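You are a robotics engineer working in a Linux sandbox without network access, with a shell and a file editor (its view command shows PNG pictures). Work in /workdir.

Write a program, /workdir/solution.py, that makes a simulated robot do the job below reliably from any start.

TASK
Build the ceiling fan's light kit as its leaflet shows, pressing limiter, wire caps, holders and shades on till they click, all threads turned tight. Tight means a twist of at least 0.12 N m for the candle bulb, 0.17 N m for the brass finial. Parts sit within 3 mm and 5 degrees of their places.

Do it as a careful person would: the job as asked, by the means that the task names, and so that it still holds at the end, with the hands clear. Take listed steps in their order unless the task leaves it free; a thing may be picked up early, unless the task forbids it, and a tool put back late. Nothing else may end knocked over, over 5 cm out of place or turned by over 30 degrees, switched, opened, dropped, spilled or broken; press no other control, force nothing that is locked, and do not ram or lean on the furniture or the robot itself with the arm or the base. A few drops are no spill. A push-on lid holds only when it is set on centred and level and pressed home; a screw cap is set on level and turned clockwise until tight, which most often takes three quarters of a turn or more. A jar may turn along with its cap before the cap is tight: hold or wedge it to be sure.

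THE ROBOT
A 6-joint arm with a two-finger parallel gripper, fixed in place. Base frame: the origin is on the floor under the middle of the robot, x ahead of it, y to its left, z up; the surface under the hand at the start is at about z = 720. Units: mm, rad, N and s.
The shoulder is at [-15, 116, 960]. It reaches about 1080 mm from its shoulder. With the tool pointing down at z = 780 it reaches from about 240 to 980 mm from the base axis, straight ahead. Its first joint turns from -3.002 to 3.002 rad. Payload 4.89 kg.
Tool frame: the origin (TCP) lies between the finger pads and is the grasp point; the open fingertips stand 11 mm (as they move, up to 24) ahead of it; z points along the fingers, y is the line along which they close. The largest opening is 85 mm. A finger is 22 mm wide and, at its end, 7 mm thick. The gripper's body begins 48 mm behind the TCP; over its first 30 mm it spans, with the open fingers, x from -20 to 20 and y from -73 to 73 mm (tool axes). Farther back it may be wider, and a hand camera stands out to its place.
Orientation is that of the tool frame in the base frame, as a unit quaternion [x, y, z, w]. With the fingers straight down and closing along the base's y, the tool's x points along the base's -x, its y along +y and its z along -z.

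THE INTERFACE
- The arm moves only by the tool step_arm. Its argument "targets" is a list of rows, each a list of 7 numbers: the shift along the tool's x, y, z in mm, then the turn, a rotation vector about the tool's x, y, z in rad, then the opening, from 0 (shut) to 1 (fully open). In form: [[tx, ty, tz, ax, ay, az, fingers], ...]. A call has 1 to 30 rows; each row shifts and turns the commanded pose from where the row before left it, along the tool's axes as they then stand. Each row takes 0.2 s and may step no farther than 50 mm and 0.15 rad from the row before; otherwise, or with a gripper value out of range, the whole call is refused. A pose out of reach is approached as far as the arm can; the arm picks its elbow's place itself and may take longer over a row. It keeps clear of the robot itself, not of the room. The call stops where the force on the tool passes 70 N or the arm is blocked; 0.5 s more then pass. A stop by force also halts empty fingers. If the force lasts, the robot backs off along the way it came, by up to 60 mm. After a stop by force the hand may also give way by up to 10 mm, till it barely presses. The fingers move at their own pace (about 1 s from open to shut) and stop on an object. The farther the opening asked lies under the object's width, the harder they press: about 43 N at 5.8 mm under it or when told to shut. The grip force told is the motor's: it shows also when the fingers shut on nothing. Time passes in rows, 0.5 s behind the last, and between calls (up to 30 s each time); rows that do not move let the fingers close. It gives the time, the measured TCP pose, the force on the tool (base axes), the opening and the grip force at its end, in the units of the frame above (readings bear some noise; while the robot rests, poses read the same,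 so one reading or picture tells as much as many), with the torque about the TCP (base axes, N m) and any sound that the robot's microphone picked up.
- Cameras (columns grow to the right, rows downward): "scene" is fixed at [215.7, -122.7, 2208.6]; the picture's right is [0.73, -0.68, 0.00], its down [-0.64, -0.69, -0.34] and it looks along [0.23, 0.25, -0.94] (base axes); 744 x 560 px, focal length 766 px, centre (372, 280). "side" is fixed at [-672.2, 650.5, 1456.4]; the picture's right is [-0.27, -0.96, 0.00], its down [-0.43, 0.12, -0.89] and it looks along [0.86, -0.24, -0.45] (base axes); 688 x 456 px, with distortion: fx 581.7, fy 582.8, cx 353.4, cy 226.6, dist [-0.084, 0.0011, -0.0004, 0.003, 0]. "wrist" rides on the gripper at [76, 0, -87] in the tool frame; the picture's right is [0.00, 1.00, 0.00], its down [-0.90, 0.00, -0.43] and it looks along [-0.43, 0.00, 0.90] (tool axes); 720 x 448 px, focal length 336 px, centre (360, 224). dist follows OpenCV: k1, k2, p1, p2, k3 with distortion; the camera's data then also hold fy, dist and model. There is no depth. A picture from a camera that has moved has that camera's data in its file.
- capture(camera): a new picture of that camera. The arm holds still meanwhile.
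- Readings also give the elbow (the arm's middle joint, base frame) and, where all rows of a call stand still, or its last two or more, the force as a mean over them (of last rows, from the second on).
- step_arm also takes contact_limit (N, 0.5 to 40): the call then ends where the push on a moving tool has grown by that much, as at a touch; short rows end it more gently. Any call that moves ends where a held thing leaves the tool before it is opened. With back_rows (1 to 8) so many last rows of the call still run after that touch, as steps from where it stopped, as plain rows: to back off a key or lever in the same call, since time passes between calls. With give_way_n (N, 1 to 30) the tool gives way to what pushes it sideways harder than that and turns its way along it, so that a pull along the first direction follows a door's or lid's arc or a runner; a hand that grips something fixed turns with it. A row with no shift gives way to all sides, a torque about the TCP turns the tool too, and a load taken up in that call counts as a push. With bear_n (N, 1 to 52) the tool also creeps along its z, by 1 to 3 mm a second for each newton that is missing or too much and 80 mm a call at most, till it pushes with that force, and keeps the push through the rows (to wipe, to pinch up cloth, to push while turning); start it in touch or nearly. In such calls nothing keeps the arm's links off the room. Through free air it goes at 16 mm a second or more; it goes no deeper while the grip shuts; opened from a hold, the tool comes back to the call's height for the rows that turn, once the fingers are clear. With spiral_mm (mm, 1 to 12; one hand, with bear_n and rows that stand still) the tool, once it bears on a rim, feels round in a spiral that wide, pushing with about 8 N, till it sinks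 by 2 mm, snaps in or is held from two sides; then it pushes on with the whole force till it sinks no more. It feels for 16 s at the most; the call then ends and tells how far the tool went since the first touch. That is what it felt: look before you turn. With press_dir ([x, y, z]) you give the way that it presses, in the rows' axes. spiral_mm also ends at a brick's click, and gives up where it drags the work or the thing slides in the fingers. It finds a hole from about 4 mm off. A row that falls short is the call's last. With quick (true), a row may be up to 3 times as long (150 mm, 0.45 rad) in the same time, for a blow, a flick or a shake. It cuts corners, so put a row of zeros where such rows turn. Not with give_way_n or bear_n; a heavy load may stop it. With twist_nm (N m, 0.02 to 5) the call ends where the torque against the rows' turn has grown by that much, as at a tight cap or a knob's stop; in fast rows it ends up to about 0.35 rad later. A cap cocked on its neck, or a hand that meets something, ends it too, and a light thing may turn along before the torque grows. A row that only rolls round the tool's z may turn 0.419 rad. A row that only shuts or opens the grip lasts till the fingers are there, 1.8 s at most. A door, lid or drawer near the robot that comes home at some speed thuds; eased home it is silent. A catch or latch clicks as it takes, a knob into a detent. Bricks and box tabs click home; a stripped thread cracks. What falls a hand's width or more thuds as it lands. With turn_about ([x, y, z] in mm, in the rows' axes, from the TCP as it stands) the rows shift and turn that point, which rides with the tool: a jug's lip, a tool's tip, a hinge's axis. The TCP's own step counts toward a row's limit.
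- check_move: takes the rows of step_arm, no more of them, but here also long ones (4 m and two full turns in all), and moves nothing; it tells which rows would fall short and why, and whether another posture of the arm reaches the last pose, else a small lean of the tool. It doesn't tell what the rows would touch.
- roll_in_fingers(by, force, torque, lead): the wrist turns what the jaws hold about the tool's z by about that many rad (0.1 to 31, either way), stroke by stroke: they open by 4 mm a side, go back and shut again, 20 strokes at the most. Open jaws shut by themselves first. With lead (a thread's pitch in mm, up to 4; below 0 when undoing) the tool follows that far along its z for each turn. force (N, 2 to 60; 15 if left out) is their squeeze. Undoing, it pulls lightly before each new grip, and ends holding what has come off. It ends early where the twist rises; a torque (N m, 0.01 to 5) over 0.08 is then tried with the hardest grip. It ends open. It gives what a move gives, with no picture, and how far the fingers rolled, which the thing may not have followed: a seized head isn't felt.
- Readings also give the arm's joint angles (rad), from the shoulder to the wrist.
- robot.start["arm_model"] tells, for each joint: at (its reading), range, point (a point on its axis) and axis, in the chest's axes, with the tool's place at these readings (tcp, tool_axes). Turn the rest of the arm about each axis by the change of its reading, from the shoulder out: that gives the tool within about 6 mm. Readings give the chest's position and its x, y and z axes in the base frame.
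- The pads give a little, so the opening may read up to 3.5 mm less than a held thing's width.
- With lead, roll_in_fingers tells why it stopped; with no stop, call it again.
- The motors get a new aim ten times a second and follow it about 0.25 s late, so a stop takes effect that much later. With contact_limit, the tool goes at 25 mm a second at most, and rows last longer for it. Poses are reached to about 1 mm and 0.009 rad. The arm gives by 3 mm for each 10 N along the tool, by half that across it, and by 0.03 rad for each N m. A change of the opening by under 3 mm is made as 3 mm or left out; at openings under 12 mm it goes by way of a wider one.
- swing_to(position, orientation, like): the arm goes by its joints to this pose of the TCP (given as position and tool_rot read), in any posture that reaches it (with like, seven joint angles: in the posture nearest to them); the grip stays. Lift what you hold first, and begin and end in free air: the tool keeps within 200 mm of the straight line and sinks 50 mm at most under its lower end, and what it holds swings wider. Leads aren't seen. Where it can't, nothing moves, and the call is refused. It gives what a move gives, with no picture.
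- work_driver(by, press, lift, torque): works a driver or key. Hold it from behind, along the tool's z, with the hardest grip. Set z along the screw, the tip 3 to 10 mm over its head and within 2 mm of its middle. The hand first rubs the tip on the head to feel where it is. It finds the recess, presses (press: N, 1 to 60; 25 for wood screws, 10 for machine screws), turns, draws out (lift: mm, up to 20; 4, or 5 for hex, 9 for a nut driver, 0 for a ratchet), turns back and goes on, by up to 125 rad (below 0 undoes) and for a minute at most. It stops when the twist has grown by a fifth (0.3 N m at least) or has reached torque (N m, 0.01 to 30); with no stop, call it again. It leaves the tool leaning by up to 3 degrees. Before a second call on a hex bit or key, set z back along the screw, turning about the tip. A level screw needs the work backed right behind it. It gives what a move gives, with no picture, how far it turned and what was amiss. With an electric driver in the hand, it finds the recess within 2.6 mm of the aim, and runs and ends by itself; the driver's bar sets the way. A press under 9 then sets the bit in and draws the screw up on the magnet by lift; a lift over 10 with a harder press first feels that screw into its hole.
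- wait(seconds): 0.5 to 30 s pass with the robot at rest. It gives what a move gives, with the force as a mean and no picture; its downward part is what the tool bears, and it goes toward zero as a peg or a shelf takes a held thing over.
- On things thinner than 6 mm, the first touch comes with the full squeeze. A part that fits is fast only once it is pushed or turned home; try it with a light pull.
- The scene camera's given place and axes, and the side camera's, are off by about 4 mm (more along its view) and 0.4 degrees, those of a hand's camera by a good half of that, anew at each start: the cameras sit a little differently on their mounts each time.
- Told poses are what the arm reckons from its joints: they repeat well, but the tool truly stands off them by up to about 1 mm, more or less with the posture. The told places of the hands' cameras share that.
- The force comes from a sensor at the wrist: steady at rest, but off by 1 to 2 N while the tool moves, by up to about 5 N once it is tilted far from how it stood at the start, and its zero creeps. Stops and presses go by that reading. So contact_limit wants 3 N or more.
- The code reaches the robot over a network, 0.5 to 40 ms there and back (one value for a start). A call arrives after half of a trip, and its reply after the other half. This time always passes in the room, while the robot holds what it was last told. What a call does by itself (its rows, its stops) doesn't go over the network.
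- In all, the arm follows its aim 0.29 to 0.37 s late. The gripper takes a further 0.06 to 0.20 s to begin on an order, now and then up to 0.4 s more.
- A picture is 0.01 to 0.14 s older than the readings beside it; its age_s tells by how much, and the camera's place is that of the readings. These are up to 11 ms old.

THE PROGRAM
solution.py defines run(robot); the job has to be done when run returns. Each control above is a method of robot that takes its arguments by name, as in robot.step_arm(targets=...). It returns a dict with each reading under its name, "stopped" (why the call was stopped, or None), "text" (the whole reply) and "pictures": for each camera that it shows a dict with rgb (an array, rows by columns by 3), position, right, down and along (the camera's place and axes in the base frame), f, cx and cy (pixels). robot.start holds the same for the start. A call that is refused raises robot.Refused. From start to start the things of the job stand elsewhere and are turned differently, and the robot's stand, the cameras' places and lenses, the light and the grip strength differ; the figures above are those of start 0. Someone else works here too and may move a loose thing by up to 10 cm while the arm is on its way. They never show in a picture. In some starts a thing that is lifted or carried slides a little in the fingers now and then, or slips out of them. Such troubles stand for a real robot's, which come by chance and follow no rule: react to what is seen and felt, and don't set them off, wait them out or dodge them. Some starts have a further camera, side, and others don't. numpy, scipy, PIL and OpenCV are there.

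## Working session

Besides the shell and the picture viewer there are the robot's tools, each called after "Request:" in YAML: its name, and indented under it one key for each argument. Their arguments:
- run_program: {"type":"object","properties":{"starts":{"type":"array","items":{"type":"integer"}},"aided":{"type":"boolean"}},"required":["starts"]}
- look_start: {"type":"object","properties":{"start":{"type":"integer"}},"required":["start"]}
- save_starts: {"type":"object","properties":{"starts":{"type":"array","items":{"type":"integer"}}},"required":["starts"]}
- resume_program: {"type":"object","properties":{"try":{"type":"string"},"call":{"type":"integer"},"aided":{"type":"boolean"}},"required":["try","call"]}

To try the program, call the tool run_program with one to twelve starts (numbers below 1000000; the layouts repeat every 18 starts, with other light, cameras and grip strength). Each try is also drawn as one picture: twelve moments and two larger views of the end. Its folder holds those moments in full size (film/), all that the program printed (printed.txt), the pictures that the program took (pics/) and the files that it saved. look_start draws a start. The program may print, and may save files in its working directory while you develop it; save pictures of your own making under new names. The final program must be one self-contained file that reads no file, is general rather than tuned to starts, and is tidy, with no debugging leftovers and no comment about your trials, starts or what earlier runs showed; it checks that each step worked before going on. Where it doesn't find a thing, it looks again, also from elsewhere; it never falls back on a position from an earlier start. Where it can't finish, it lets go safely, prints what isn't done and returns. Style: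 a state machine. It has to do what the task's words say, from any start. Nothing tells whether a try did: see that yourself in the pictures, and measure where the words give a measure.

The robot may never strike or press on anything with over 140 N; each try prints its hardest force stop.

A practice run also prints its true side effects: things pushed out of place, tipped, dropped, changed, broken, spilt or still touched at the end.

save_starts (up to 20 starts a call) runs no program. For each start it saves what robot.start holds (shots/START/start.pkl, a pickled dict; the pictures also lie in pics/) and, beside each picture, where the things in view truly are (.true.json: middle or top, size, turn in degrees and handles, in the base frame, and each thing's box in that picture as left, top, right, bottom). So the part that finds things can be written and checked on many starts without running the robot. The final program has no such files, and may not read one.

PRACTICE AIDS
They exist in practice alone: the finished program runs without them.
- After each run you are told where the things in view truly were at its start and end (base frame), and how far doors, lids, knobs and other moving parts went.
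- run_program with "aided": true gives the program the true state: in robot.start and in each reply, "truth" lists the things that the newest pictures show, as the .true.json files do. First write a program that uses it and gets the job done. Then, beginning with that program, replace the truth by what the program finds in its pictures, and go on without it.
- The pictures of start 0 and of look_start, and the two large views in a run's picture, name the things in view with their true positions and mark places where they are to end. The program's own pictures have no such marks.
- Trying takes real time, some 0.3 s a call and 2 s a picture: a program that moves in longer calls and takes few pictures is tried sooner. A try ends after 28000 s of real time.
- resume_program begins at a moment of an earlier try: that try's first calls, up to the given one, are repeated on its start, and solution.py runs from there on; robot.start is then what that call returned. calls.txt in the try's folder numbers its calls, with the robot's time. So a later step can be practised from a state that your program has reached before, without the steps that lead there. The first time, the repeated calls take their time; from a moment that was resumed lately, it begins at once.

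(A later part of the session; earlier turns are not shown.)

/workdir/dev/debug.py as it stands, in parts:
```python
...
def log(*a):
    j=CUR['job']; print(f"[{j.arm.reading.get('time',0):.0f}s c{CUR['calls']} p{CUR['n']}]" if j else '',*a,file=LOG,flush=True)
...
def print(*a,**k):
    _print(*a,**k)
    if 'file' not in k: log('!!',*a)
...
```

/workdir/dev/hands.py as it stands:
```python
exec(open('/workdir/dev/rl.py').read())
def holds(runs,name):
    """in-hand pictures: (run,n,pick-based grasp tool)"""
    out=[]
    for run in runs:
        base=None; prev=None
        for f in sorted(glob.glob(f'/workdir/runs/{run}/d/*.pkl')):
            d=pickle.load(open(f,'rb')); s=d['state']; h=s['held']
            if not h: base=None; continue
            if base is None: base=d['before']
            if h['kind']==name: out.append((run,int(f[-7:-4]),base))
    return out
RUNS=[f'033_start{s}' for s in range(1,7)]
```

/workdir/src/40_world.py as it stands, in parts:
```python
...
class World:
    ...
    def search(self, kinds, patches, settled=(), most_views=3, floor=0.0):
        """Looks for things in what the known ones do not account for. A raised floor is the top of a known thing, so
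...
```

```bash
cd /workdir && cat src/70_job.py
```

```text
# --------------------------------------------------------------------------------------- state machine

MOST_SETBACKS, MOST_PLANS = 8, 20


@dataclass(eq=False)
class Seat:
    """One step of the leaflet: a part of this kind at this place on the fitter."""
    kind: Kind
    place: np.ndarray
    part: Thing = None
    slant: np.ndarray = field(default_factory=lambda: np.zeros(3))
    fixed: bool = False
    done: bool = False
    clicks: int = 0
    plans: int = 0
    misses: int = 0
    pushes: int = 0
    setbacks: int = 0

    @property
    def askew(self):
        """Whether the part has to be pushed level before it can be pressed on."""
        return isinstance(self.kind.fixing, Snap) and self.kind.fixing.rim and norm(self.slant) > 5 * DEG


class Job(Operator):
    """The states of the job. Each does one step and returns the next state."""

    def __init__(self, robot):
        super().__init__(robot)
        self.seats = []
        self.seat = Seat(FITTER, np.zeros(3))
        self.part = self.goal = self.seat_pose = None
        self.jams = 0

    def run(self):
        state = self.survey
        while state:
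            try:
                state = state()
            except (Setback, self.robot.Refused) as trouble:
                print(f"{self.seat.kind.name}: {trouble}")
                self.seat.setbacks += 1
                state = self.recover if self.seat.setbacks <= MOST_SETBACKS + 3 else self.report

    # ---- finding things

    def scan(self, shift):
        """Takes pictures all over the part of the table that the arm reaches."""
        table, views = self.world.table, []
        for row, depth in enumerate((110 + shift, 370 + shift)):
            for along in np.arange(-2, 3)[::(-1) ** row] * 240 + shift:
                target = apply(table.pose, np.array([along, depth - table.half[1], 0]))
                angles = [(tilt * DEG, bearing(-target) + shift / 150) for tilt in (13, 20, 27, 34, 41, 48)]
                if self.go_to_look(target, 440, angles):
                    views.append(self.picture())
        return views

    def circle_fitter(self):
        """Takes close pictures of the fitter from all sides."""
        target, front, views = self.world.fitter.place[:3, 3] + UP * 75, bearing(-self.world.table.pose[:3, 1]), []
        for azimuth, tilt in ((0, 40), (-70, 20), (-130, 38), (-170, 15), (130, 15), (80, 40), (0, 5)):
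            angles = [(share * tilt * DEG, front + (azimuth + turn) * DEG) for share in (1, 0.6) for turn in (0, 20, -20)]
            if any(self.go_to_look(target, distance, angles) for distance in (260, 300, 350)):
                views.append(self.picture())
        return views

    def survey(self):
        """Finds the fitter, calibrates the wrist camera on it, and then finds all else."""
        world, table = self.world, self.world.table
        world.things = []
        views = self.scan(shift=40 * self.seat.setbacks % 130)
        self.calibration.table_tint = table.tint(views)
        world.search((LEAFLET, FITTER), [Patches(view, table) for view in views], most_views=1)
        if world.missing(FITTER):
            raise Setback("it is not to be seen")
        close = self.circle_fitter()
        if len(close) < 4:
            raise Setback("it cannot be seen from enough sides")
        table.pose[2, 3] = calibrate(close, FITTER.pieces, world.fitter.place)[2, 3]
        world.things = []
        world.search(SEARCH_ORDER, [Patches(view, table) for view in views + close])
        if world.missing(FITTER):
            raise Setback("it is no longer where it was seen")
        fitter = world.fitter.place
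        self.seats = [Seat(kind, place) for kind in BUILD_ORDER
                      for place in sorted(kind.mount.places, key=lambda place: -norm(apply(fitter, place)[:2]))]
        return self.search

    def search(self):
        """Looks for lost things round their last places, and for what is still missing all over the table."""
        world = self.world
        for thing in [thing for thing in world.things if thing.lost]:
            self.look_round(thing)
        for shift in (0, 110):
            if any(world.missing(kind) > 0 for kind in (FITTER, self.seat.kind)) or not self.seat.plans \
                    and any(world.missing(kind) > 0 for kind in SEARCH_ORDER):
                world.search_again(SEARCH_ORDER, [world.review(view) for view in self.scan(shift)])
        if world.fitter.lost:
            raise Setback("the fitter is not to be seen")
        world.things = [thing for thing in world.things if not thing.lost]
        if not (world.held or self.seat.part or world.all(self.seat.kind)):
            self.seat.setbacks += MOST_SETBACKS // 2
            raise Setback("it is not to be seen")
        return self.carry if world.held else self.choose

    def look_round(self, thing):
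        """Looks from several sides at the place where a lost thing was last."""
        patches = []
        for turn, tilt in ((0, 13), (80, 22), (-80, 22), (0, 40), (150, 15), (-110, 35), (110, 35)):
            angles = [((tilt + more) * DEG, bearing(-thing.middle) + turn * DEG) for more in (0, 10, 20, 30)]
            if thing.lost and self.go_to_look(thing.place[:3, 3], 430, angles):
                patches.append(self.look())
                if thing.lost and self.fell_on_seat(thing, patches[-1]):
                    return
                self.world.search_again([thing.kind], patches)

    def fell_on_seat(self, thing, patch):
        """Finds out whether a part that slipped out of the fingers has fallen onto its seat; if so, it is left there."""
        seat, fitter = self.seat, self.world.fitter
        if thing is not self.dropped or thing.kind is not seat.kind or seat.part or fitter.lost:
            return False
        fit, screens = self.fit_on_seat(patch.view, Thing(seat.kind, frame()))
        if fit.score < SURE_SCORE or not self.on_seat(fit) \
                or patch.share(seat.kind.colour, placed(seat.kind.pieces, fit.pose), screens) < LEAST_SHARE:
            return False
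        seat.part, seat.fixed = Thing(seat.kind, frame()), not seat.kind.fixing
        self.note_part(fit)
        fitter.parts.append(seat.part)
        self.world.things.remove(thing)
        return True

    # ---- moving parts

    def choose(self):
        """Decides on the next step, and on the part and the grasp for it."""
        if all(seat.done for seat in self.seats):
            return self.inspect
        self.seat = seat = next(seat for seat in self.seats if not seat.done)
        if seat.plans >= MOST_PLANS:
            return self.give_up
        if not seat.plans:
            seat.clicks = self.arm.clicks
        seat.plans += 1
        if seat.part and not self.world.fitter.lost:
            if seat.fixed:
                return self.check
            return self.screw if isinstance(seat.kind.fixing, Thread) else self.level if seat.askew else self.snap
        if any(thing.lost for thing in self.world.things) or not self.world.all(seat.kind):
            return self.search
        self.part, self.grasp, self.goal = next_move(self.world, self.arm.aim, seat.kind, seat.place)
        return self.fetch

    def fetch(self):
        """Comes down to the part in two stages, looking at it before each, and takes it."""
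        part, grasp, rest = self.part, self.grasp, self.part.rest
        planned = self.planner().pick_pose(part, grasp)
        lead_in = -planned[:3, 2] * LEAD_IN
        self.travel(self.planner().hover(shifted(planned, lead_in)))
        for close in (False, True):
            if close:
                self.arm.grip(grasp.opening)
                self.creep(shifted(self.planner().pick_pose(part, grasp), lead_in))
            self.look(part)
            tool = self.planner().pick_pose(part, grasp)
            change = difference(planned, tool)
            if part.lost or part.rest is not rest or norm(change[:3]) > 12 or norm(change[3:]) > 0.3 \
                    or self.planner(part).room_to_take(tool, grasp, part.kind) < -1:
                self.withdraw()
                return self.choose
        if grasp.push is not None:
            self.push_out(part, grasp)
            return self.choose
        self.take(part, grasp)
        self.jams = 0
        return self.carry

    def carry(self):
        """Brings the part over its seat, and on down to just above it."""
        kind, mount = self.seat.kind, self.seat.kind.mount
        self.seat_pose = self.planner().seating(kind, self.grasp, self.seat.place) if self.goal == "seat" else None
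        if self.seat_pose is None:
            return self.park
        planned = self.over_seat()
        self.travel(self.planner().hover(planned, self.load))
        self.look_at_fitter()
        self.check_way_to_seat(planned)
        self.travel(self.planner().hover(self.over_seat(), self.load))
        self.creep(self.over_seat())
        return self.insert

    def over_seat(self):
        """The pose of the tool with the part just clear over its seat."""
        return shifted(self.world.fitter.place @ self.seat_pose @ self.grasp.tool, UP * self.seat.kind.mount.clear)

    def check_way_to_seat(self, planned):
        kind, over, rise = self.seat.kind, self.over_seat(), UP * self.seat.kind.mount.clear
        if norm(difference(planned, over)[:3]) > 25 \
                or self.planner().access(shifted(over, -rise), self.grasp, kind, rise) < -2:
            raise Setback("the way to the seat is not as planned")

    def park(self):
        """Puts the part down at a free place."""
        part, handy = self.world.held, self.goal != "aside"
        new = self.planner().parking(part, self.grasp, handy) or self.planner().parking(part, self.grasp, False)
        if not new:
            raise Setback("there is no place to put the part down")
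        self.travel(self.planner().hover(shifted(new.pose @ self.grasp.tool, UP * LIFT), self.load))
        self.look()
        tool = new.pose @ self.grasp.tool
        if self.planner().access(tool, self.grasp, part.kind) < -2 \
                or distances(self.planner().pieces, apply(new.pose, part.kind.outline), 10).min() < 8:
            raise Setback("the place to put the part down is no longer free")
        self.creep(shifted(tool, UP * 12))
        if self.feel(shifted(tool, -UP * 2)) > 9:
            raise Setback("the part met something on its way down")
        self.world.things.append(new)
        self.release()
        return self.choose

    def insert(self):
        """Lines the part up with its seat by sight, and lowers it until it rests there."""
        seat, mount, fitter = self.seat, self.seat.kind.mount, self.world.fitter
        for _ in range(3):
            planned = self.arm.aim
            self.look_at_fitter()
            self.check_way_to_seat(planned)
            change = difference(planned, self.over_seat())
            self.run_through(between(planned, self.over_seat(), 5, 0.05))
            if norm(change[:3]) < 1.5 and norm(change[3:]) < 0.03:
                break
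        at_rest = shifted(self.over_seat(), -UP * mount.clear)
        if not self.lower(at_rest, mount):
            self.jams += 1
            self.goal = "seat" if self.jams < 3 else "handy"
            raise Setback("it does not go into its seat")
        if isinstance(seat.kind.fixing, Snap) and seat.kind.fixing.held:
            self.press(seat.clicks, at_rest[2, 3] - (mount.rest - mount.home) - 3)
        seat.part, seat.fixed = Thing(seat.kind, self.seat_pose), not seat.kind.fixing or self.arm.clicks > seat.clicks
        fitter.parts.append(seat.part)
        self.release()
        return self.choose

    # ---- fastening

    def come_over(self, point, opening, closed, spare=0.0):
        """Brings the upright hand over the part on its seat. Returns the pose that puts the fingertips at this point,
        which is given from the part's foot along the fitter's axes."""
        def tool():
            return fitter.place @ shifted(on_part, seat.part.place[:3, 3])

        seat, fitter = self.seat, self.world.fitter
        planned = self.planner(seat.part).from_above(apply(fitter.place, seat.part.place[:3, 3] + point), opening, closed, spare)
        on_part = shifted(inverse(fitter.place) @ planned, -seat.part.place[:3, 3])
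        if seat.misses:
            self.look_from_aside()
            self.find_part()
            self.travel(self.planner().hover(planned))
            self.look_at_fitter()
        else:
            self.travel(self.planner().hover(planned))
            self.find_part()
        if norm(difference(planned, tool())[:2]) > 15:
            raise Setback("the fitter is not where it was")
        top = max(seat.kind.height + 30 * norm(seat.slant), seat.kind.mount.entry - seat.part.place[2, 3])
        above = UP * (top - point[2] + 12)
        self.arm.grip(opening)
        self.creep(shifted(tool(), above))
        self.look_at_fitter()
        self.arm.go(shifted(tool(), above))
        return tool()

    def fit_on_seat(self, view, part):
        """The best fit of the part on its seat, and the pieces that may hide it there."""
        def best_fit(tilts):
            guesses = [fitter.place @ frame(seat.place + UP * z, spin(tilt) @ part.place[:3, :3])
                       for z in np.arange(mount.home, mount.rest + mount.binds, 3.5) for tilt in tilts]
            return max((fit_pose([view], seat.kind.pieces, guess, ON_SEAT, screens) for guess in guesses), key=score_of)

        seat, fitter, mount = self.seat, self.world.fitter, self.seat.kind.mount
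        screens = self.world.screens(fitter) + fitter.without(part).pieces
        fit = best_fit([np.zeros(3)])
        if fit.score < (LEAST_SCORE if seat.fixed else SURE_SCORE):
            askew = best_fit([heading(turn) * tilt * DEG for turn in all_round(8) for tilt in (8, 16)])
            fit = askew if askew.score > fit.score + 0.1 else fit
        return fit, screens

    def on_seat(self, fit):
        foot = apply(inverse(self.world.fitter.place), fit.pose[:3, 3])
        return fit.score > LEAST_SCORE and fit.count >= 12 and norm((foot - self.seat.place)[:2]) < 4

    def note_part(self, fit):
        """Notes how high the part stands on its seat, and how it leans. Returns its pose on the fitter."""
        seat, pose = self.seat, inverse(self.world.fitter.place) @ fit.pose
        seat.part.place = frame(seat.place + UP * pose[2, 3], seat.part.place[:3, :3])
        seat.slant, seat.misses = pose[:3, 2] * (1, 1, 0), 0
        return pose

    def find_part(self):
        """Makes sure that the part is on its seat. Returns its pose on the fitter."""
        seat = self.seat
        fit = self.fit_on_seat(self.look_at_fitter().view, seat.part)[0]
        if self.on_seat(fit):
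            return self.note_part(fit)
        if fit.count < 12:
            raise Setback("its seat is hidden")
        seat.misses += 1
        if seat.misses < 3:
            raise Setback("it is not to be seen on its seat")
        self.world.fitter.parts.remove(seat.part)
        seat.part, seat.slant, seat.misses = None, np.zeros(3), 0
        raise Setback("it is not on its seat")

    def look_from_aside(self):
        """Takes the camera to where it sees the part on its seat at a slant, each time from another side."""
        target = apply(self.world.fitter.place, self.seat.part.middle)
        azimuth = bearing(-target) + ((self.seat.setbacks + 1) % 3 - 1) * 55 * DEG
        self.go_to_look(target, 280, [(tilt * DEG, azimuth) for tilt in (38, 28, 18, 8)])

    def snap(self):
        """Presses the part on with the fingertips until it clicks."""
        seat, snap = self.seat, self.seat.kind.fixing
        tool = self.come_over(unit(seat.place) * snap.aside + UP * snap.top, snap.opening, snap.opening)
        if seat.askew:
            self.withdraw()
            return self.choose
        if self.feel(shifted(tool, -UP * 5)) > 10 + seat.kind.height - snap.top:
            raise Setback("it stands too high to be pressed on")
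        seat.fixed = self.press(seat.clicks, tool[2, 3] - (seat.part.place[2, 3] - seat.kind.mount.home) - 14)
        self.leave(UP * LIFT * 1.4)
        if not seat.fixed:
            raise Setback("it did not click")
        return self.check

    def level(self):
        """Pushes down the high side of a part that hangs askew."""
        seat, rim, slant = self.seat, self.seat.kind.fixing.rim, self.seat.slant
        tool = self.come_over(UP * seat.kind.height - unit(slant) * rim, 0, 0)
        if seat.askew and slant @ seat.slant > 0:
            self.feel(tool)
            height, push = self.arm.pose[2, 3], min(1.5 * rim * norm(seat.slant) + 2.5 * seat.pushes, 17)
            self.move(between(self.arm.aim, shifted(self.arm.pose, -UP * push), 2), rest=3)
            self.ease_off()
            seat.pushes = seat.pushes + 1 if self.arm.pose[2, 3] > height - 2 else 0
        self.leave(UP * LIFT)
        seat.fixed = self.arm.clicks > seat.clicks
        self.arm.grip(FULL_OPENING)
        self.find_part()
        return self.choose

    def screw(self):
        """Screws the part on and turns it tight."""
        kind, thread = self.seat.kind, self.seat.kind.fixing
        tool = self.come_over(UP * thread.tips, kind.grip.width + PLAY + 3, kind.grip.width, spare=2.0)
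        if self.feel(tool, step=2.5) > 3:
            raise Setback("the fingers met something on their way round it")
        travel = kind.mount.rest - kind.mount.home
        self.seat.fixed = self.run_in(thread, travel / thread.pitch + 2.5) and self.tighten(thread)
        self.arm.grip(kind.grip.width + PLAY + 3)
        self.leave(UP * LIFT)
        if not self.seat.fixed:
            raise Setback("it is not tight")
        return self.check

    def check(self):
        """Looks whether the part sits at its place."""
        seat = self.seat
        home = seat.place + UP * seat.kind.mount.home
        target = apply(self.world.fitter.place, seat.part.middle)
        if seat.setbacks or norm((self.arm.pose[:3, 3] - target)[:2]) > 40:
            self.look_from_aside()
        self.arm.grip(FULL_OPENING)
        pose = self.find_part()
        if norm(pose[:3, 3] - home) > 3.5 or angle_between(pose[:3, 2], UP) > 5 * DEG:
            seat.fixed = not seat.kind.fixing
            raise Setback("it does not sit at its place")
        seat.part.place, seat.done = frame(home, seat.part.place[:3, :3]), True
        return self.choose

    # ---- trouble and the end

    def withdraw(self):
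        """Backs off to where the hand can travel."""
        if self.planner().rise_needed(self.arm.aim, self.load) > 0:
            self.leave(UP * LIFT * 2 if self.world.held else -self.arm.aim[:3, 2] * LEAD_IN)

    def recover(self):
        self.withdraw()
        if self.seat.setbacks > MOST_SETBACKS:
            return self.give_up
        if not self.seats:
            return self.survey
        if self.world.held:
            return self.search if self.world.fitter.lost else self.carry
        return self.choose

    def give_up(self):
        if self.world.held:
            self.goal = "aside"
            self.park()
        return self.report

    def inspect(self):
        """Leaves the hand clear above the finished kit."""
        target = self.world.fitter.place[:3, 3] + UP * 120
        self.go_to_look(target, 380, [(tilt * DEG, bearing(-target)) for tilt in (25, 13)])
        self.look(self.world.fitter)
        return self.report

    def report(self):
        undone = [seat.kind.name for seat in self.seats if not seat.done] if self.seats else ["all of the kit"]
        print("Not done: " + ", ".join(undone) if undone else "The light kit is built.")


def run(robot):
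    Job(robot).run()
```

```bash
cd /workdir && ls runs | tail -12 && cat dev/lg.sh && W=170 dev/lg.sh runs/048_start37 | grep -n -i -E "slip|state|SLID" | sed -n 1,60p | cut -c1-170; cat dev/slides.py
```

```text
046_start32
046_start33
046_start35
047_start0
048_start28
048_start31
048_start34
048_start35
048_start36
048_start37
048_start38
048_start43
#!/bin/bash
# compact log: lg.sh run [from] [to]
cat /workdir/runs/$1*/log.txt | sed -n "${2:-1},${3:-9999}p" | grep -vE "CHOOSE|contact_limit" | sed -E 's/ real [0-9]+s//; s/origin moved \(tool axes\) //; s/scores \[ *([0-9]+)[ 0-9]*\]/s\1/; s/ +/ /g; s/\[ /[/g; s/ \]/]/g; s/step_arm //; s/truth-est/te/; s/-0\.([] ])/0\1/g; s/^\[[0-9]+s (c[0-9]+ p[0-9]+)\]/\1/; s/expected middle/exp/' | cut -c1-${W:-170}
exec(open('/workdir/dev/hands.py').read())
TN={'finial':'brass finial','cover':'hub cover','holder':'shade holder','bulb':'candle bulb','shade':'glass shade','wire cap':'wire cap','limiter':'wattage limiter'}
np.set_printoptions(precision=1)
runs=sorted(os.path.basename(p) for a in sys.argv[1:] for p in glob.glob(f'/workdir/runs/{a}*'))
for name in TN:
    K=KN[name]; E=[]
    for run,n,G in holds(runs,name):
        d=pickle.load(open(f'/workdir/runs/{run}/d/{n:03d}.pkl','rb')); t=d['tool']; P=t@inverse(G); m=apply(P,K.middle)
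        c=[q for q in d['truth'] or [] if q['name']==TN[name]]
        if not c: continue
        q=min(c,key=lambda q:norm(q['centre']-m)); e=(q['centre']-m)@t[:3,:3]; dt=q['tilt']-angle_between(P[:3,2],UP)/DEG
        if norm(e)>60: continue
        E.append(np.r_[e,dt])
        if norm(e)>3.2 or abs(dt)>2.5: print('  ',run,n,name,e,'tilt',q['tilt'],round(dt,1),'down in tool',-t[2,:3])
    if E: print(name,len(E),'mean',np.mean(E,0),'sd',np.std(E,0))cat: '/workdir/runs/runs/048_start37*/log.txt': No such file or directory
```

```bash
cd /workdir && cat dev/debug.py && cat dev/slip.py && cat build.sh
```

```text
# ======== dev only
import pickle,time as _time,os
np.set_printoptions(precision=1,suppress=True,linewidth=200)
LOG=open('log.txt','w'); _T0=_time.time(); CUR={'n':0,'job':None,'calls':0}
def log(*a):
    j=CUR['job']; print(f"[{j.arm.reading.get('time',0):.0f}s c{CUR['calls']} p{CUR['n']}]" if j else '',*a,file=LOG,flush=True)
def d6(c): return np.array2string(np.r_[c[:3],c[3:]/DEG])
def snapshot(j):
    th=lambda t:dict(kind=t.kind.name,place=t.place,rest=t.rest,parts=[th(p) for p in t.parts],seen=t.seen_from,lost=t.lost,lead=t.lead,floor=t.floor)
    w=j.world
    return dict(table=(w.table.pose,w.table.half),things=[th(t) for t in w.things],held=w.held and th(w.held),grasp=j.grasp and (j.grasp.tool,j.grasp.width),cal=dict(vars(j.calibration),told_mounts=[j.calibration.told_mount]),
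                seats=[(s.kind.name,s.place,s.part is not None,s.done,s.fixed) for s in j.seats],aim=j.arm.aim,width=j.arm.width,taken=getattr(j,'taken',None) and j.taken.tool)
def restore(j,d):
    KN={k.name:k for k in SEARCH_ORDER}
    def th(t):
        k=KN[t['kind']]; r=next((r for r in list(k.rests)+[IN_RACK] if np.allclose(r,t['rest'])),t['rest'])
        return Thing(k,t['place'],r,[th(p) for p in t['parts']],t.get('floor',0),t['seen'],t.get('lead',0),t['lost'])
    w=j.world; w.table.pose,w.table.half=d['table']; w.things=[th(t) for t in d['things']]; vars(j.calibration).update(d['cal']); w.held=d['held'] and th(d['held']); j.grasp=j.taken=d['grasp'] and Grasp(*d['grasp'])
    j.seats=[Seat(KN[n],p,fixed=x[0] if x else f,done=f) for n,p,h,f,*x in d['seats']]
    for s,(n,p,h,f,*x) in zip(j.seats,d['seats']):
        if h: s.part=next(q for q in w.fitter.parts if q.kind is s.kind and norm(q.place[:2,3]-p[:2])<1)
class Spy:
    def __init__(s,r): s.r=r; s.start=r.start; s.Refused=r.Refused
    def __getattr__(s,name):
        def call(**k):
            r=getattr(s.r,name)(**k); CUR['calls']+=1
            if name=='check_move':
                if r.get('would fall short'): log('   SHORT',r['would fall short'][-200:])
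                return r
            if name!='capture': CUR['move']=CUR['calls']; CUR.setdefault('tw',[]).append(r['wrist_torque'][2])
            if name!='capture' and (r.get('stopped') or 'heard' in r['text'] or 'out of reach' in r['text'] or 'leant' in r['text'] or name=='roll_in_fingers' or 'bear_n' in k):
                extra=[l for l in r['text'].split('\n') if not l.startswith(('time','position','tool_rot','force','wrist_torque','opening','grip_force','joint angles','elbow','chest','joints allow','truth','mean force'))]
                log('  ',name,{a:b for a,b in k.items() if a not in('targets','press_dir')},r['position'],'F',r['force'],'o',r['opening'],' | '.join(extra).replace("the commanded pose now lies on the row's line, as far along as the tool got",'')[:260])
            if name=='capture': CUR['pic']=r['pictures']['wrist']; CUR['truth']=r.get('truth')
            return r
        return call
def wrap(cls,name,after=None,before=None):
    f=getattr(cls,name)
    def g(self,*a,**k):
        b=before(self,*a,**k) if before else None
        r=f(self,*a,**k)
        if after: after(self,r,b,*a,**k)
        return r
    g.__name__=name; setattr(cls,name,g)
LIMIT,MAXSET=9999,99
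class DevStop(BaseException): pass
def _state(name):
    def before(j):
        log(name.upper(),j.seat.kind.name,f'real {_time.time()-_T0:.0f}s')
        if _time.time()-_T0>LIMIT or j.seat.setbacks>MAXSET: log('DEV STOP'); raise DevStop
        if name=='choose': pickle.dump(snapshot(j),open(f"state_{CUR['move']}.pkl",'wb'))
    wrap(Job,name,before=before)
for _n in 'survey search choose fetch carry park insert snap level screw check recover give_up inspect'.split(): _state(_n)
wrap(Job,'choose',after=lambda j,r,b:r.__name__=='fetch' and log('   plan',j.part.kind.name,j.part.middle,j.goal,'w',round(j.grasp.width),'lean',round(angle_between((j.part.pose@j.grasp.tool)[:3,2],-UP)/DEG)))
def _pic(j,view,b):
    os.makedirs('d',exist_ok=True); CUR['n']+=1; p=dict(CUR['pic']); p['rgb']=cv2.imencode('.png',p['rgb'])[1]
    pickle.dump(dict(pic=p,tool=j.arm.pose,opening=j.arm.opening,truth=CUR['truth'],state=snapshot(j),before=b),open(f"d/{CUR['n']:03d}.pkl",'wb'))
wrap(Operator,'picture',after=_pic,before=lambda j:j.grasp and j.grasp.tool)
_fit=fit_pose; FITS=[]
def fit_pose(*a,**k):
    f=_fit(*a,**k); FITS.append(f); return f
TN={'finial':'brass finial','fitter':'fan light fitter','cover':'hub cover','holder':'shade holder','bulb':'candle bulb','shade':'glass shade','wire cap':'wire cap'}
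def vs_truth(kind,pose,R=np.eye(3)):
    m=apply(pose,kind.middle); c=[t for t in CUR.get('truth') or [] if t['name']==TN.get(kind.name)]
    if not c: return ''
    t=min(c,key=lambda t:norm(t['centre']-m)); return f"truth-est {(t['centre']-m)@R} tilt {t['tilt']}/{angle_between(pose[:3,2],UP)/DEG:.0f}"
def _mg(j,r,old,view):
    t=view.tool; a,b=inverse(old),inverse(j.grasp.tool)
    log('   in hand: origin moved (tool axes)',d6(difference(a,b)),'still %.2f slid %.2f'%(FITS[0].score,max(f.score for f in FITS[1:])),FITS[0].count,'SLID' if j.taken is j.grasp else '',vs_truth(j.world.held.kind,t@b,t[:3,:3]))
wrap(Operator,'measure_grasp',before=lambda j,v:(FITS.clear(),j.grasp.tool)[1],after=_mg)
def _rv(w,r,old,view,wanted=None):
    if wanted in old: log('   saw',wanted.kind.name,'LOST' if wanted.lost else d6(difference(old[wanted][0],wanted.place)),getattr(wanted,'_s',''),vs_truth(wanted.kind,wanted.pose))
    for t in w.things:
        if t not in old: log('   NEW',t.kind.name,t.middle)
        elif t is not wanted and (t.lost!=old[t][2] or norm(t.middle-old[t][1])>6): log('   other',t.kind.name,'LOST' if t.lost else 'moved',old[t][1],t.middle,getattr(t,'_s',''))
wrap(World,'review',before=lambda w,v,wanted=None:{t:(t.place,t.middle,t.lost) for t in w.things},after=_rv)
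def _ms(w,r,b,guesses,*a,**k):
    f=max(FITS,key=lambda f:f.score); guesses[0]._s=f'score {f.score:.2f} n{f.count}'
wrap(World,'measure',before=lambda *a,**k:FITS.clear(),after=_ms)
wrap(Operator,'feel',after=lambda j,r,b,*a,**k:log('   feel short',round(r,1),'F',j.arm.reading['force']))
wrap(Operator,'ease_off',before=lambda j:j.arm.reading['force'][2]>8 and CUR.get('lv') and log('   pushed',j.arm.pose[:3,3],j.arm.reading['force']))
wrap(Job,'level',before=lambda j:CUR.update(lv=1),after=lambda j,r,b:CUR.update(lv=0))
_ti=Operator.tighten
def _tighten(j,thread):
    CUR['tw']=[]; r=_ti(j,thread); log('   twists',CUR['tw'],r); return r
Operator.tighten=_tighten
_leave=Operator.leave
def _lv(j,step):
    if j.world.held and j.world.held is not CUR.get('ref') and BIAS:
        CUR['ref']=j.world.held; g=j.grasp; j.arm.follow([],rest=1); v=j.picture(); j.grasp=g; v.hand=v.hand[:11]; t=v.tool; k=j.world.held.kind
        f=_fit([v],placed(k.pieces,inverse(g.tool)),t,(3,1,3,.02,.06,.05),placed(finger_model(j.arm.opening-2.5),t),along=t[:3,:3]); m=apply(inverse(g.tool),k.middle)
        log('   BIAS at grip: middle',apply(inverse(t)@f.pose,m)-m,'turn',difference(np.eye(4),inverse(t)@f.pose)[3:]/DEG,'expected middle',m,'opening',j.arm.opening,round(f.score,2))
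    if not j.world.held: CUR['ref']=None
    _leave(j,step)
Operator.leave=_lv; BIAS=False
_rt=Operator.run_through
def _run_through(j,poses,rest=1):
    try: _rt(j,poses,rest)
    except Setback:
        log('   residual',d6(difference(j.arm.pose,poses[-1])),'goal',poses[-1][:3,3],np.round(solve_arm([poses[-1]])[0][0],2).tolist(),j.arm.reading['text'].replace('\n',' | ')[:900]); raise
Operator.run_through=_run_through
_fp=Job.find_part
wrap(Operator,'look_at_fitter',after=lambda j,r,b:CUR.update(nf=len(FITS)))
def _find(j):
    s=j.seat
    try: return _fp(j)
    finally:
        n=max(len(FITS)-CUR.get('nf',0),1); f=max(FITS[-n:],key=lambda f:f.score); p=inverse(j.world.fitter.place)@f.pose
        log('   part off home',p[:3,3]-s.place-UP*s.kind.mount.home,'tilt',round(angle_between(p[:3,2],UP)/DEG,1),n,round(float(f.score),2),f.count,vs_truth(s.kind,f.pose))
Job.find_part=_find
_print=print
def print(*a,**k):
    _print(*a,**k)
    if 'file' not in k: log('!!',*a)
RESUME=None
def run(robot):
    start=robot.start
    if RESUME and start['time']>1:
        d=pickle.loads(RESUME); j=Job.__new__(Job); j.robot=Spy(robot); j.arm=Arm(j.robot); j.calibration=Calibration(); j.world=World(Table.__new__(Table)); j.grasp=j.dropped=None
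        j.seat=Seat(FITTER,np.zeros(3)); j.part=j.goal=j.seat_pose=None; j.clicks=j.jams=0; restore(j,d); j.arm.aim=d['aim']; j.survey=j.choose; CUR['calls']=CUR['move']=RESUME_CALL
    else: j=Job(Spy(robot))
    CUR['job']=j
    try: j.run()
    except DevStop: _print('dev stop')
    log('END real',round(_time.time()-_T0))
LIMIT=5000; MAXSET=8
TN['limiter']='wattage limiter'
_follow=Arm.follow
def _slip_follow(arm,poses,rest=0,**o):
    j=CUR['job']; poses=list(poses)
    rng=CUR.setdefault('rng',np.random.default_rng(int(arm.robot.start['pictures']['wrist']['rgb'].sum())))
    if j and j.world.held and j.world.held.kind in DROPS and len(poses)>3 and o.get('contact_limit')!=4 and getattr(j.seat,'drops',0)<PER_SEAT and rng.random()<CHANCE:
        j.seat.drops=getattr(j.seat,'drops',0)+1; k=rng.integers(1,len(poses)-1); real=arm.robot
        class R:
            n=0
            def step_arm(s,targets,**kw):
                for row in targets:
                    if k<=s.n<k+3: row[6]=min((j.grasp.width+5)/85,1)
                    s.n+=1
                return real.step_arm(targets=targets,**kw)
        P=poses[k]@inverse(j.grasp.tool); log('   DROP',j.world.held.kind.name,'foot',P[:3,3]-UP*720,'from seat',round(norm((P[:3,3]-apply(j.world.fitter.place,j.seat.place))[:2])))
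        arm.robot=R()
        try: return _follow(arm,poses,rest+9,**o)
        finally: arm.robot=real
    return _follow(arm,poses,rest,**o)
Arm.follow=_slip_follow
_sv=Job.survey
def _survey(j):
    r=_sv(j); j.seats=[s for s in j.seats if s.kind in KEEP]; return r
Job.survey=_survey
wrap(Job,'fell_on_seat',after=lambda j,r,b,*a:r and log('   FELL ON SEAT',j.seat.part.place[2,3],norm(j.seat.slant)/DEG))
wrap(Job,'choose',after=lambda j,r,b:r.__name__=='fetch' and (j.grasp.tight or j.part.floor) and log('   TIGHT',j.grasp.push,j.part.floor))
#!/bin/bash
# build.sh            -> final program
# build.sh dev [state.pkl] [extra.py] -> with logging (and a saved state to resume from)
cd /workdir; cat src/*.py > solution.py
if [ "$1" = dev ]; then
  cat dev/debug.py >> solution.py
  if [ -n "$2" ] && [ "$2" != - ]; then python3 -c "
import sys,re; f=sys.argv[1]; print('RESUME='+repr(open(f,'rb').read())); print('RESUME_CALL='+re.search(r'state_(\d+)',f).group(1))" $2 >> solution.py; fi
  if [ -n "$3" ]; then cat $3 >> solution.py; fi
fi
python3 -m py_compile solution.py && wc -l solution.py
```

```bash
cd /workdir && W=190 dev/lg.sh 048_start37 | sed -n 1,90p | grep -v "other " | tail -62
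```

```text
c133 p37 CARRY limiter
c138 p37 in hand: [-0.1 0 0 0. 0. -0.1] still 0.79 slid 0.79 52 
c138 p38 saw fitter [-0.1 -0.1 -0.3 0 -0.1 0.] score 0.71 n593 
c141 p38 INSERT limiter
c142 p38 in hand: [0. -0.1 0 0.1 0. -0.2] still 0.67 slid 0.69 52 
c142 p39 saw fitter [0 0.5 0.2 0.1 0. 0] score 0.69 n744 
c145 p39 feel short 7.8 F [0.0, -0.1, 0.2]
c146 p39 {'bear_n': 24} [620.6, 109.3, 828.4] F [-6.0, 0.3, 24.3] o 23.9 heard: snap
c150 p39 CHECK limiter
c152 p40 saw fitter [0. -0.3 -0.1 0 0 0.] score 0.67 n1003 
c152 p40 part off home [0.3 0.1 3.5] tilt 0.9 2 0.7 72 
c152 p40 !! limiter: it does not sit at its place
c152 p40 RECOVER limiter
c152 p40 SNAP limiter
c154 p41 saw fitter [0.1 0.1 0.1 0. 0. 0] score 0.66 n1008 
c154 p41 part off home [0.1 0. 0.6] tilt 1.1 2 0.77 54 
c158 p42 saw fitter [-0.2 0.3 0.1 0 0.1 0] score 0.70 n683 
c160 p42 feel short 5.3 F [-0.1, -0.1, 0.4]
c163 p42 CHECK limiter
c167 p43 saw fitter [0.1 -0.1 0. 0.1 -0.1 0] score 0.66 n762 
c167 p43 part off home [0. 0.1 0.3] tilt 0.1 2 0.79 51 
c167 p43 plan wire cap [732.6 180.6 726.5] seat w 14 lean 36
c167 p43 FETCH wire cap
c170 p44 saw wire cap [0.2 -0.4 0.3 0 0. 0.2] score 0.73 n28 
c174 p45 saw wire cap [1. 0.1 0.4 0. 0 0.7] score 0.71 n48 
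c177 p45 feel short 0.2 F [0.0, 0.6, -1.4]
c180 p45 CARRY wire cap
c184 p45 {} [610.3, 172.9, 919.8] F [-0.8, 1.3, -3.0] o 0.0 heard: thud, thud | stopped in row 11: the held thing left the tool; the commanded pose is now the measured one
c185 p45 {} [610.3, 172.9, 919.8] F [-0.5, 1.3, -3.1] o 0.0 heard: thud
c185 p45 residual [0. 0.1 0.5 0. -0.2 0.] goal [610.3 173. 920.3] [0.32, 0.79, 1.15, 1.04, 2.22, 2.69] time: 277.6 | position: [610.3, 172.9, 919.8] | tool_rot: [0.737, 0.45, -0.432, 0.258] 
c185 p45 !! wire cap: the part slipped out of the fingers
c185 p45 RECOVER wire cap
c185 p45 SEARCH wire cap
c265 p68 plan wire cap [743.8 72.4 726.7] seat w 14 lean 36
c265 p68 FETCH wire cap
c268 p69 saw wire cap [0.9 0.4 0.1 0. 0 1.3] score 0.71 n28 
c272 p70 saw wire cap [0.3 -0.3 0.3 0. 0 0] score 0.61 n48 
c275 p70 feel short -0.0 F [0.6, 0.4, -1.1]
c278 p70 CARRY wire cap
c283 p70 in hand: [-0.3 0. -0.1 0 -0.1 -0.1] still 0.61 slid 0.74 21 
c283 p71 saw fitter [0.6 0.8 -0.1 0.1 -0.3 0.1] score 0.62 n657 
c286 p71 INSERT wire cap
c287 p71 in hand: [0 0. 0 0 0 0] still 0.63 slid 0.73 21 
c287 p72 saw fitter [-0.1 -0.4 0 -0.2 0.1 0.1] score 0.53 n1065 
c290 p72 feel short 6.8 F [-1.4, 1.5, -2.4]
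c293 p72 SNAP wire cap
c296 p73 saw fitter [0.3 0.2 -0.4 0. -0.2 -0.1] score 0.71 n989 
c296 p73 part off home [0. -0.2 1.2] tilt 0.0 2 0.85 53 
c300 p74 saw fitter [-0.4 0 0 0.1 0.1 0.] score 0.71 n620 
c302 p74 feel short 4.8 F [-0.3, -0.1, 0.2]
c303 p74 {'bear_n': 24} [600.3, 155.6, 840.7] F [-6.3, -0.3, 23.4] o 0.0 heard: snap
c306 p74 CHECK wire cap
c312 p75 saw fitter [0 0.1 0.3 -0.1 -0.1 0] score 0.66 n730 
c312 p75 part off home [0.2 0.1 0.3] tilt 0.5 2 0.8 34 
c312 p75 SEARCH wire cap
c363 p92 !! wire cap: it is not to be seen
c363 p92 RECOVER wire cap
c363 p92 SEARCH wire cap
c414 p109 !! wire cap: it is not to be seen
c414 p109 RECOVER wire cap
c414 p109 DEV STOP
c414 p109 END real 476
```

```bash
cd /workdir && for r in runs/04[5-8]_start*; do echo "$r: $(grep -E 'slipped out' $r/log.txt | sed -E 's/.*!! //; s/: the part slipped.*//' | tr '\n' ',')  $(grep -E 'SLID' $r/log.txt | awk '{print}' | grep -v '\[ *-\?0\. *-\?0\. *-\?0\. ' | wc -l)"; done; grep -h -B3 "slipped out" runs/04[1-8]_start*/log.txt | grep -v DROP | grep -E "step_arm" | cut -c1-260 | head -12
```

```text
runs/045_start14:   0
runs/045_start16:   0
runs/045_start20:   0
runs/045_start21:   0
runs/045_start22:   0
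runs/045_start24:   2
runs/045_start25:   0
runs/045_start26:   1
runs/046_start27:   0
runs/046_start28:   0
runs/046_start29:   0
runs/046_start30:   4
runs/046_start31:   0
runs/046_start32:   0
runs/046_start33:   0
runs/046_start35:   0
runs/047_start0:   0
runs/048_start28: wire cap,  0
runs/048_start31:   0
runs/048_start34:   0
runs/048_start35:   0
runs/048_start36: wire cap,finial,  1
runs/048_start37: wire cap,  0
runs/048_start38:   0
runs/048_start43:   0
[305s c140 p39]    step_arm {'contact_limit': 6} [461.7, 310.7, 874.9] F [0.8, 0.7, 1.3] o 0.0 stopped in row 6: the held thing left the tool; the commanded pose is now the measured one
[181s c84 p28]    step_arm {} [332.7, 517.6, 859.8] F [0.6, 0.5, -0.6] o 0.0 heard: thud
[99s c46 p19]    step_arm {'contact_limit': 6} [883.8, 116.4, 768.9] F [0.5, -1.6, -0.2] o 0.0 heard: thud
[130s c58 p22]    step_arm {} [913.8, 59.5, 913.8] F [0.0, -0.2, -0.4] o 0.0 heard: thud
[94s c46 p19]    step_arm {} [576.4, 329.2, 914.5] F [-0.6, -0.2, 0.7] o 0.0 heard: thud, thud
[132s c62 p23]    step_arm {'contact_limit': 6} [576.3, 328.6, 842.0] F [0.1, 0.6, 0.2] o 0.0 heard: thud
[97s c46 p19]    step_arm {} [522.4, 290.8, 913.2] F [0.1, -0.8, -0.4] o 0.0 heard: thud
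[194s c88 p28]    step_arm {} [287.6, 709.2, 862.6] F [0.1, 0.1, 0.3] o 0.0 heard: thud
[223s c145 p31]    step_arm {'contact_limit': 4} [642.4, 106.9, 827.6] F [0.2, -0.5, 3.2] o 11.9 stopped in row 8: the force on the tool changed by as much as was asked; 
[226s c147 p31]    step_arm {'bear_n': 11} [642.6, 106.9, 825.2] F [0.3, 1.0, 4.1] o 0.0 stopped in row 5: the held thing left the tool; the commanded pose is now the measured one
[481s c331 p47]    step_arm {} [70.7, 659.5, 860.3] F [0.0, 0.9, 0.8] o 0.0 heard: thud | stopped in row 8: the held thing left the tool; the commanded pose is now the measured one
[642s c441 p65]    step_arm {} [755.3, 165.6, 809.9] F [-0.7, 0.5, 0.3] o 0.0 stopped in row 5: the held thing left the tool; the commanded pose is now the measured onegrep: runs/047_start0/log.txt: No such file or directory
grep: runs/047_start0/log.txt: No such file or directory
```

```bash
cd /workdir && python3 - <<'E'
import glob,re
for f in sorted(glob.glob('runs/04[12568]_start*/log.txt')):
    kind='';st=''
    for l in open(f):
        m=re.search(r'\] (CARRY|INSERT|PARK|FETCH) ([a-z ]+?) real',l)
        if m: st,kind=m.groups()
        if 'in hand' in l:
            v=[float(x) for x in re.search(r'axes\) \[(.*?)\]',l).group(1).split()]
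            s=re.search(r'still ([\d.]+) slid ([\d.]+)',l)
            if not s: continue
            a,b=map(float,s.groups())
            if ('SLID' in l and max(map(abs,v))>0.01) or b-a>0.2: print(f[5:16],l.split(']')[0],st,kind,v,a,b,'SLID' if 'SLID' in l else '')
        if 'slipped out' in l: print(f[5:16],l.strip())
E
```

```text
041_start10 [397s c186 p59 PARK wire cap [0.0, 0.0, 0.0, 0.0, 0.0, 0.0] 0.17 0.51 SLID
041_start10 [973s c380 p96 PARK holder [2.7, -0.0, 6.6, -0.2, 0.1, 0.6] 0.08 0.51 SLID
041_start10 [1972s c678 p150 CARRY shade [1.6, 0.8, -1.1, -0.2, 0.9, -0.2] 0.42 0.66 
041_start10 [1976s c681 p151 INSERT shade [-0.1, 0.1, -0.1, -0.0, -0.0, 0.0] 0.42 0.65 
041_start10 [2040s c712 p157 CARRY shade [0.3, -0.2, -1.4, -0.3, 0.3, 0.4] 0.42 0.7 
041_start10 [2044s c715 p158 INSERT shade [0.0, -0.1, -0.2, 0.0, 0.0, -0.1] 0.42 0.69 
041_start18 [102s c50 p20 INSERT limiter [-0.1, -0.3, -0.1, 0.2, 0.0, -0.5] 0.37 0.63 
041_start18 [309s c141 p39] !! wire cap: the part slipped out of the fingers
041_start7/ [227s c103 p31 CARRY wire cap [1.2, 0.2, 1.2, -0.3, -0.0, 0.3] 0.04 0.79 SLID
041_start7/ [1014s c366 p83 CARRY bulb [3.7, 0.6, 3.3, -0.6, -0.0, 0.3] 0.25 0.64 SLID
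041_start7/ [1599s c528 p110 CARRY shade [1.0, -0.6, 0.5, 0.6, 0.8, -0.4] 0.4 0.68 
041_start7/ [1603s c531 p111 INSERT shade [-0.1, 0.1, 0.0, -0.0, -0.0, -0.0] 0.41 0.67 
042_start11 [360s c169 p48 INSERT wire cap [0.0, 0.0, 0.0, 0.0, 0.0, 0.0] 0.2 0.54 
042_start13 [113s c49 p19 PARK limiter [0.3, 0.0, 0.2, -0.1, 0.1, 0.2] 0.73 0.94 
042_start13 [263s c119 p34 INSERT wire cap [0.0, 0.0, 0.0, 0.0, 0.0, 0.0] 0.14 0.7 
042_start13 [1475s c529 p110 CARRY bulb [0.0, 0.0, 0.0, 0.0, 0.0, 0.0] 0.26 0.47 SLID
042_start13 [1482s c532 p111 INSERT bulb [0.0, 0.0, 0.0, 0.0, 0.0, 0.0] 0.25 0.48 SLID
042_start14 [140s c60 p21 CARRY limiter [-0.3, -0.0, -0.2, -0.0, -0.1, 0.2] 0.61 0.82 
042_start14 [145s c63 p22 INSERT limiter [0.3, -0.1, 0.1, 0.1, 0.1, -0.5] 0.44 0.73 
042_start15 [1637s c573 p117 CARRY shade [-1.7, 0.3, 0.1, -0.2, -0.5, 0.5] 0.43 0.65 
042_start16 [201s c95 p30 CARRY wire cap [0.0, 0.0, 0.0, 0.0, 0.0, 0.0] 0.28 0.72 SLID
042_start16 [206s c98 p31 INSERT wire cap [0.0, 0.0, 0.0, 0.0, 0.0, 0.0] 0.27 0.63 SLID
042_start19 [1094s c437 p105 CARRY bulb [3.8, 0.1, 2.4, -0.3, -0.1, 0.1] 0.16 0.48 SLID
045_start14 [141s c61 p21 CARRY limiter [-0.2, 0.0, -0.0, -0.0, -0.1, -0.0] 0.61 0.83 
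045_start14 [1010s c390 p85 PARK bulb [0.0, 0.1, 0.1, -0.5, 0.0, 0.8] 0.36 0.73 
045_start16 [1698s c614 p126 CARRY shade [0.0, 0.0, 0.0, 0.0, 0.0, 0.0] 0.34 0.58 SLID
045_start16 [1702s c617 p127 INSERT shade [0.5, -1.0, -1.9, 0.2, 0.1, -0.2] 0.35 0.59 
045_start16 [1704s c619 p128 INSERT shade [0.0, 0.0, -0.0, -0.0, 0.0, -0.0] 0.35 0.59 
045_start16 [1761s c650 p134 CARRY shade [0.0, 0.0, 0.0, 0.0, 0.0, 0.0] 0.34 0.55 SLID
045_start20 [332s c142 p38 CARRY wire cap [0.0, 0.0, 0.0, 0.0, 0.0, 0.0] 0.15 0.79 SLID
045_start20 [338s c145 p39 INSERT wire cap [0.0, 0.0, 0.0, 0.0, 0.0, 0.0] 0.04 0.66 SLID
045_start22 [1650s c607 p128 CARRY shade [0.5, -0.1, -0.9, -0.2, 0.5, 0.5] 0.46 0.7 
045_start22 [1653s c610 p129 INSERT shade [0.1, 0.1, 0.0, -0.0, 0.0, 0.0] 0.45 0.69 
045_start22 [1766s c673 p142 CARRY shade [0.3, -0.7, 1.0, 0.2, 0.3, 0.2] 0.42 0.68 
045_start22 [1770s c676 p143 INSERT shade [0.3, 0.2, -1.3, -0.2, 0.0, -0.3] 0.39 0.66 
045_start24 [1658s c551 p115 CARRY shade [-1.1, 3.5, 5.4, -1.8, -0.1, -0.7] 0.27 0.66 SLID
045_start24 [1782s c619 p129 CARRY shade [0.8, 0.7, 3.6, -0.3, 0.6, -0.2] 0.46 0.69 SLID
045_start25 [162s c72 p24 CARRY wire cap [0.0, 0.0, 0.0, 0.0, 0.0, 0.0] 0.02 0.57 SLID
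045_start26 [1077s c398 p87 PARK bulb [0.0, 1.5, 0.4, -2.4, 0.0, -0.3] 0.52 0.69 SLID
046_start27 [1778s c630 p131 CARRY shade [-0.2, -0.6, -1.7, -0.0, 0.1, 0.2] 0.39 0.62 
046_start27 [1782s c633 p132 INSERT shade [0.1, 0.0, 0.1, 0.0, 0.0, 0.0] 0.4 0.62 
046_start28 [132s c60 p21 CARRY limiter [0.0, 0.0, 0.0, 0.0, 0.0, 0.0] 0.34 0.74 SLID
046_start28 [138s c63 p22 INSERT limiter [0.0, 0.0, 0.0, 0.0, 0.0, 0.0] 0.29 0.72 SLID
046_start30 [171s c90 p24 PARK wire cap [0.0, 0.0, 0.0, 0.0, 0.0, 0.0] 0.27 0.72 SLID
046_start30 [466s c241 p53 PARK finial [-0.0, 1.6, 0.2, -0.4, 0.0, -0.3] 0.16 0.62 SLID
046_start30 [766s c315 p64 CARRY holder [0.0, 0.0, 0.0, 0.0, 0.0, 0.0] 0.24 0.46 SLID
046_start30 [812s c342 p69 CARRY holder [-0.9, 1.4, 1.8, 0.3, -0.2, -0.3] 0.22 0.52 SLID
046_start30 [858s c366 p74 CARRY holder [0.0, 0.0, 0.0, 0.0, 0.0, 0.0] 0.23 0.44 SLID
046_start30 [983s c432 p88 INSERT bulb [0.0, 0.0, 0.0, 0.0, 0.0, 0.0] 0.18 0.46 
046_start30 [985s c434 p89 INSERT bulb [0.0, 0.0, 0.0, 0.0, 0.0, 0.0] 0.25 0.51 
046_start30 [1146s c477 p95 CARRY bulb [0.0, 0.0, 0.0, 0.0, 0.0, 0.0] 0.22 0.44 SLID
046_start30 [1330s c524 p103 PARK bulb [0.0, 1.7, 0.1, -2.4, 0.1, -0.5] 0.31 0.69 SLID
046_start30 [1549s c595 p113 PARK bulb [-0.2, 1.1, -0.6, -2.4, 0.1, -0.2] 0.17 0.53 SLID
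046_start32 [147s c66 p23 INSERT limiter [0.1, 0.0, 0.1, -0.0, 0.0, -0.1] 0.5 0.72 
048_start28 [229s c148 p31] !! wire cap: the part slipped out of the fingers
048_start28 [1677s c775 p121 CARRY shade [0.5, 0.3, -1.1, 0.1, 0.4, -0.3] 0.41 0.66 
048_start28 [1681s c778 p122 INSERT shade [-0.0, -0.2, 0.2, 0.1, -0.0, -0.0] 0.43 0.66 
048_start36 [105s c67 p19 CARRY limiter [0.7, 0.2, 0.3, -0.2, 0.2, 0.1] 0.38 0.65 
048_start36 [111s c71 p20 INSERT limiter [0.0, 0.0, 0.0, 0.0, 0.0, 0.0] 0.24 0.54 
048_start36 [157s c108 p21 CARRY limiter [-0.0, 0.0, 0.0, -0.0, -0.0, 0.0] 0.42 0.69 
048_start36 [163s c112 p22 INSERT limiter [0.0, 0.0, 0.0, 0.0, 0.0, 0.0] 0.28 0.53 
048_start36 [199s c141 p23 CARRY limiter [-0.0, 0.1, 0.0, -0.0, 0.0, 0.1] 0.43 0.64 
048_start36 [255s c183 p25 PARK limiter [0.0, 0.0, 0.0, 0.0, 0.0, 0.0] 0.3 0.78 
048_start36 [289s c208 p29 INSERT limiter [1.0, -0.2, 2.4, 0.2, 2.3, -0.2] 0.24 0.54 SLID
048_start36 [485s c332 p47] !! wire cap: the part slipped out of the fingers
048_start36 [645s c442 p65] !! finial: the part slipped out of the fingers
048_start36 [1828s c892 p126 CARRY shade [-0.5, -0.7, 1.8, 0.2, -0.1, -0.2] 0.39 0.64 
048_start36 [1832s c895 p127 INSERT shade [0.1, -0.2, 0.1, 0.3, 0.3, -0.3] 0.4 0.64 
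048_start36 [2012s c1024 p147 CARRY shade [0.0, 0.0, 0.0, 0.0, 0.0, 0.0] 0.12 0.42 SLID
048_start36 [2015s c1027 p148 INSERT shade [0.0, 0.0, 0.0, 0.0, 0.0, 0.0] 0.11 0.41 SLID
048_start37 [278s c185 p45] !! wire cap: the part slipped out of the fingers
048_start43 [233s c143 p31 CARRY wire cap [0.1, -0.1, 0.1, 0.1, 0.0, 0.1] 0.69 0.89 
```

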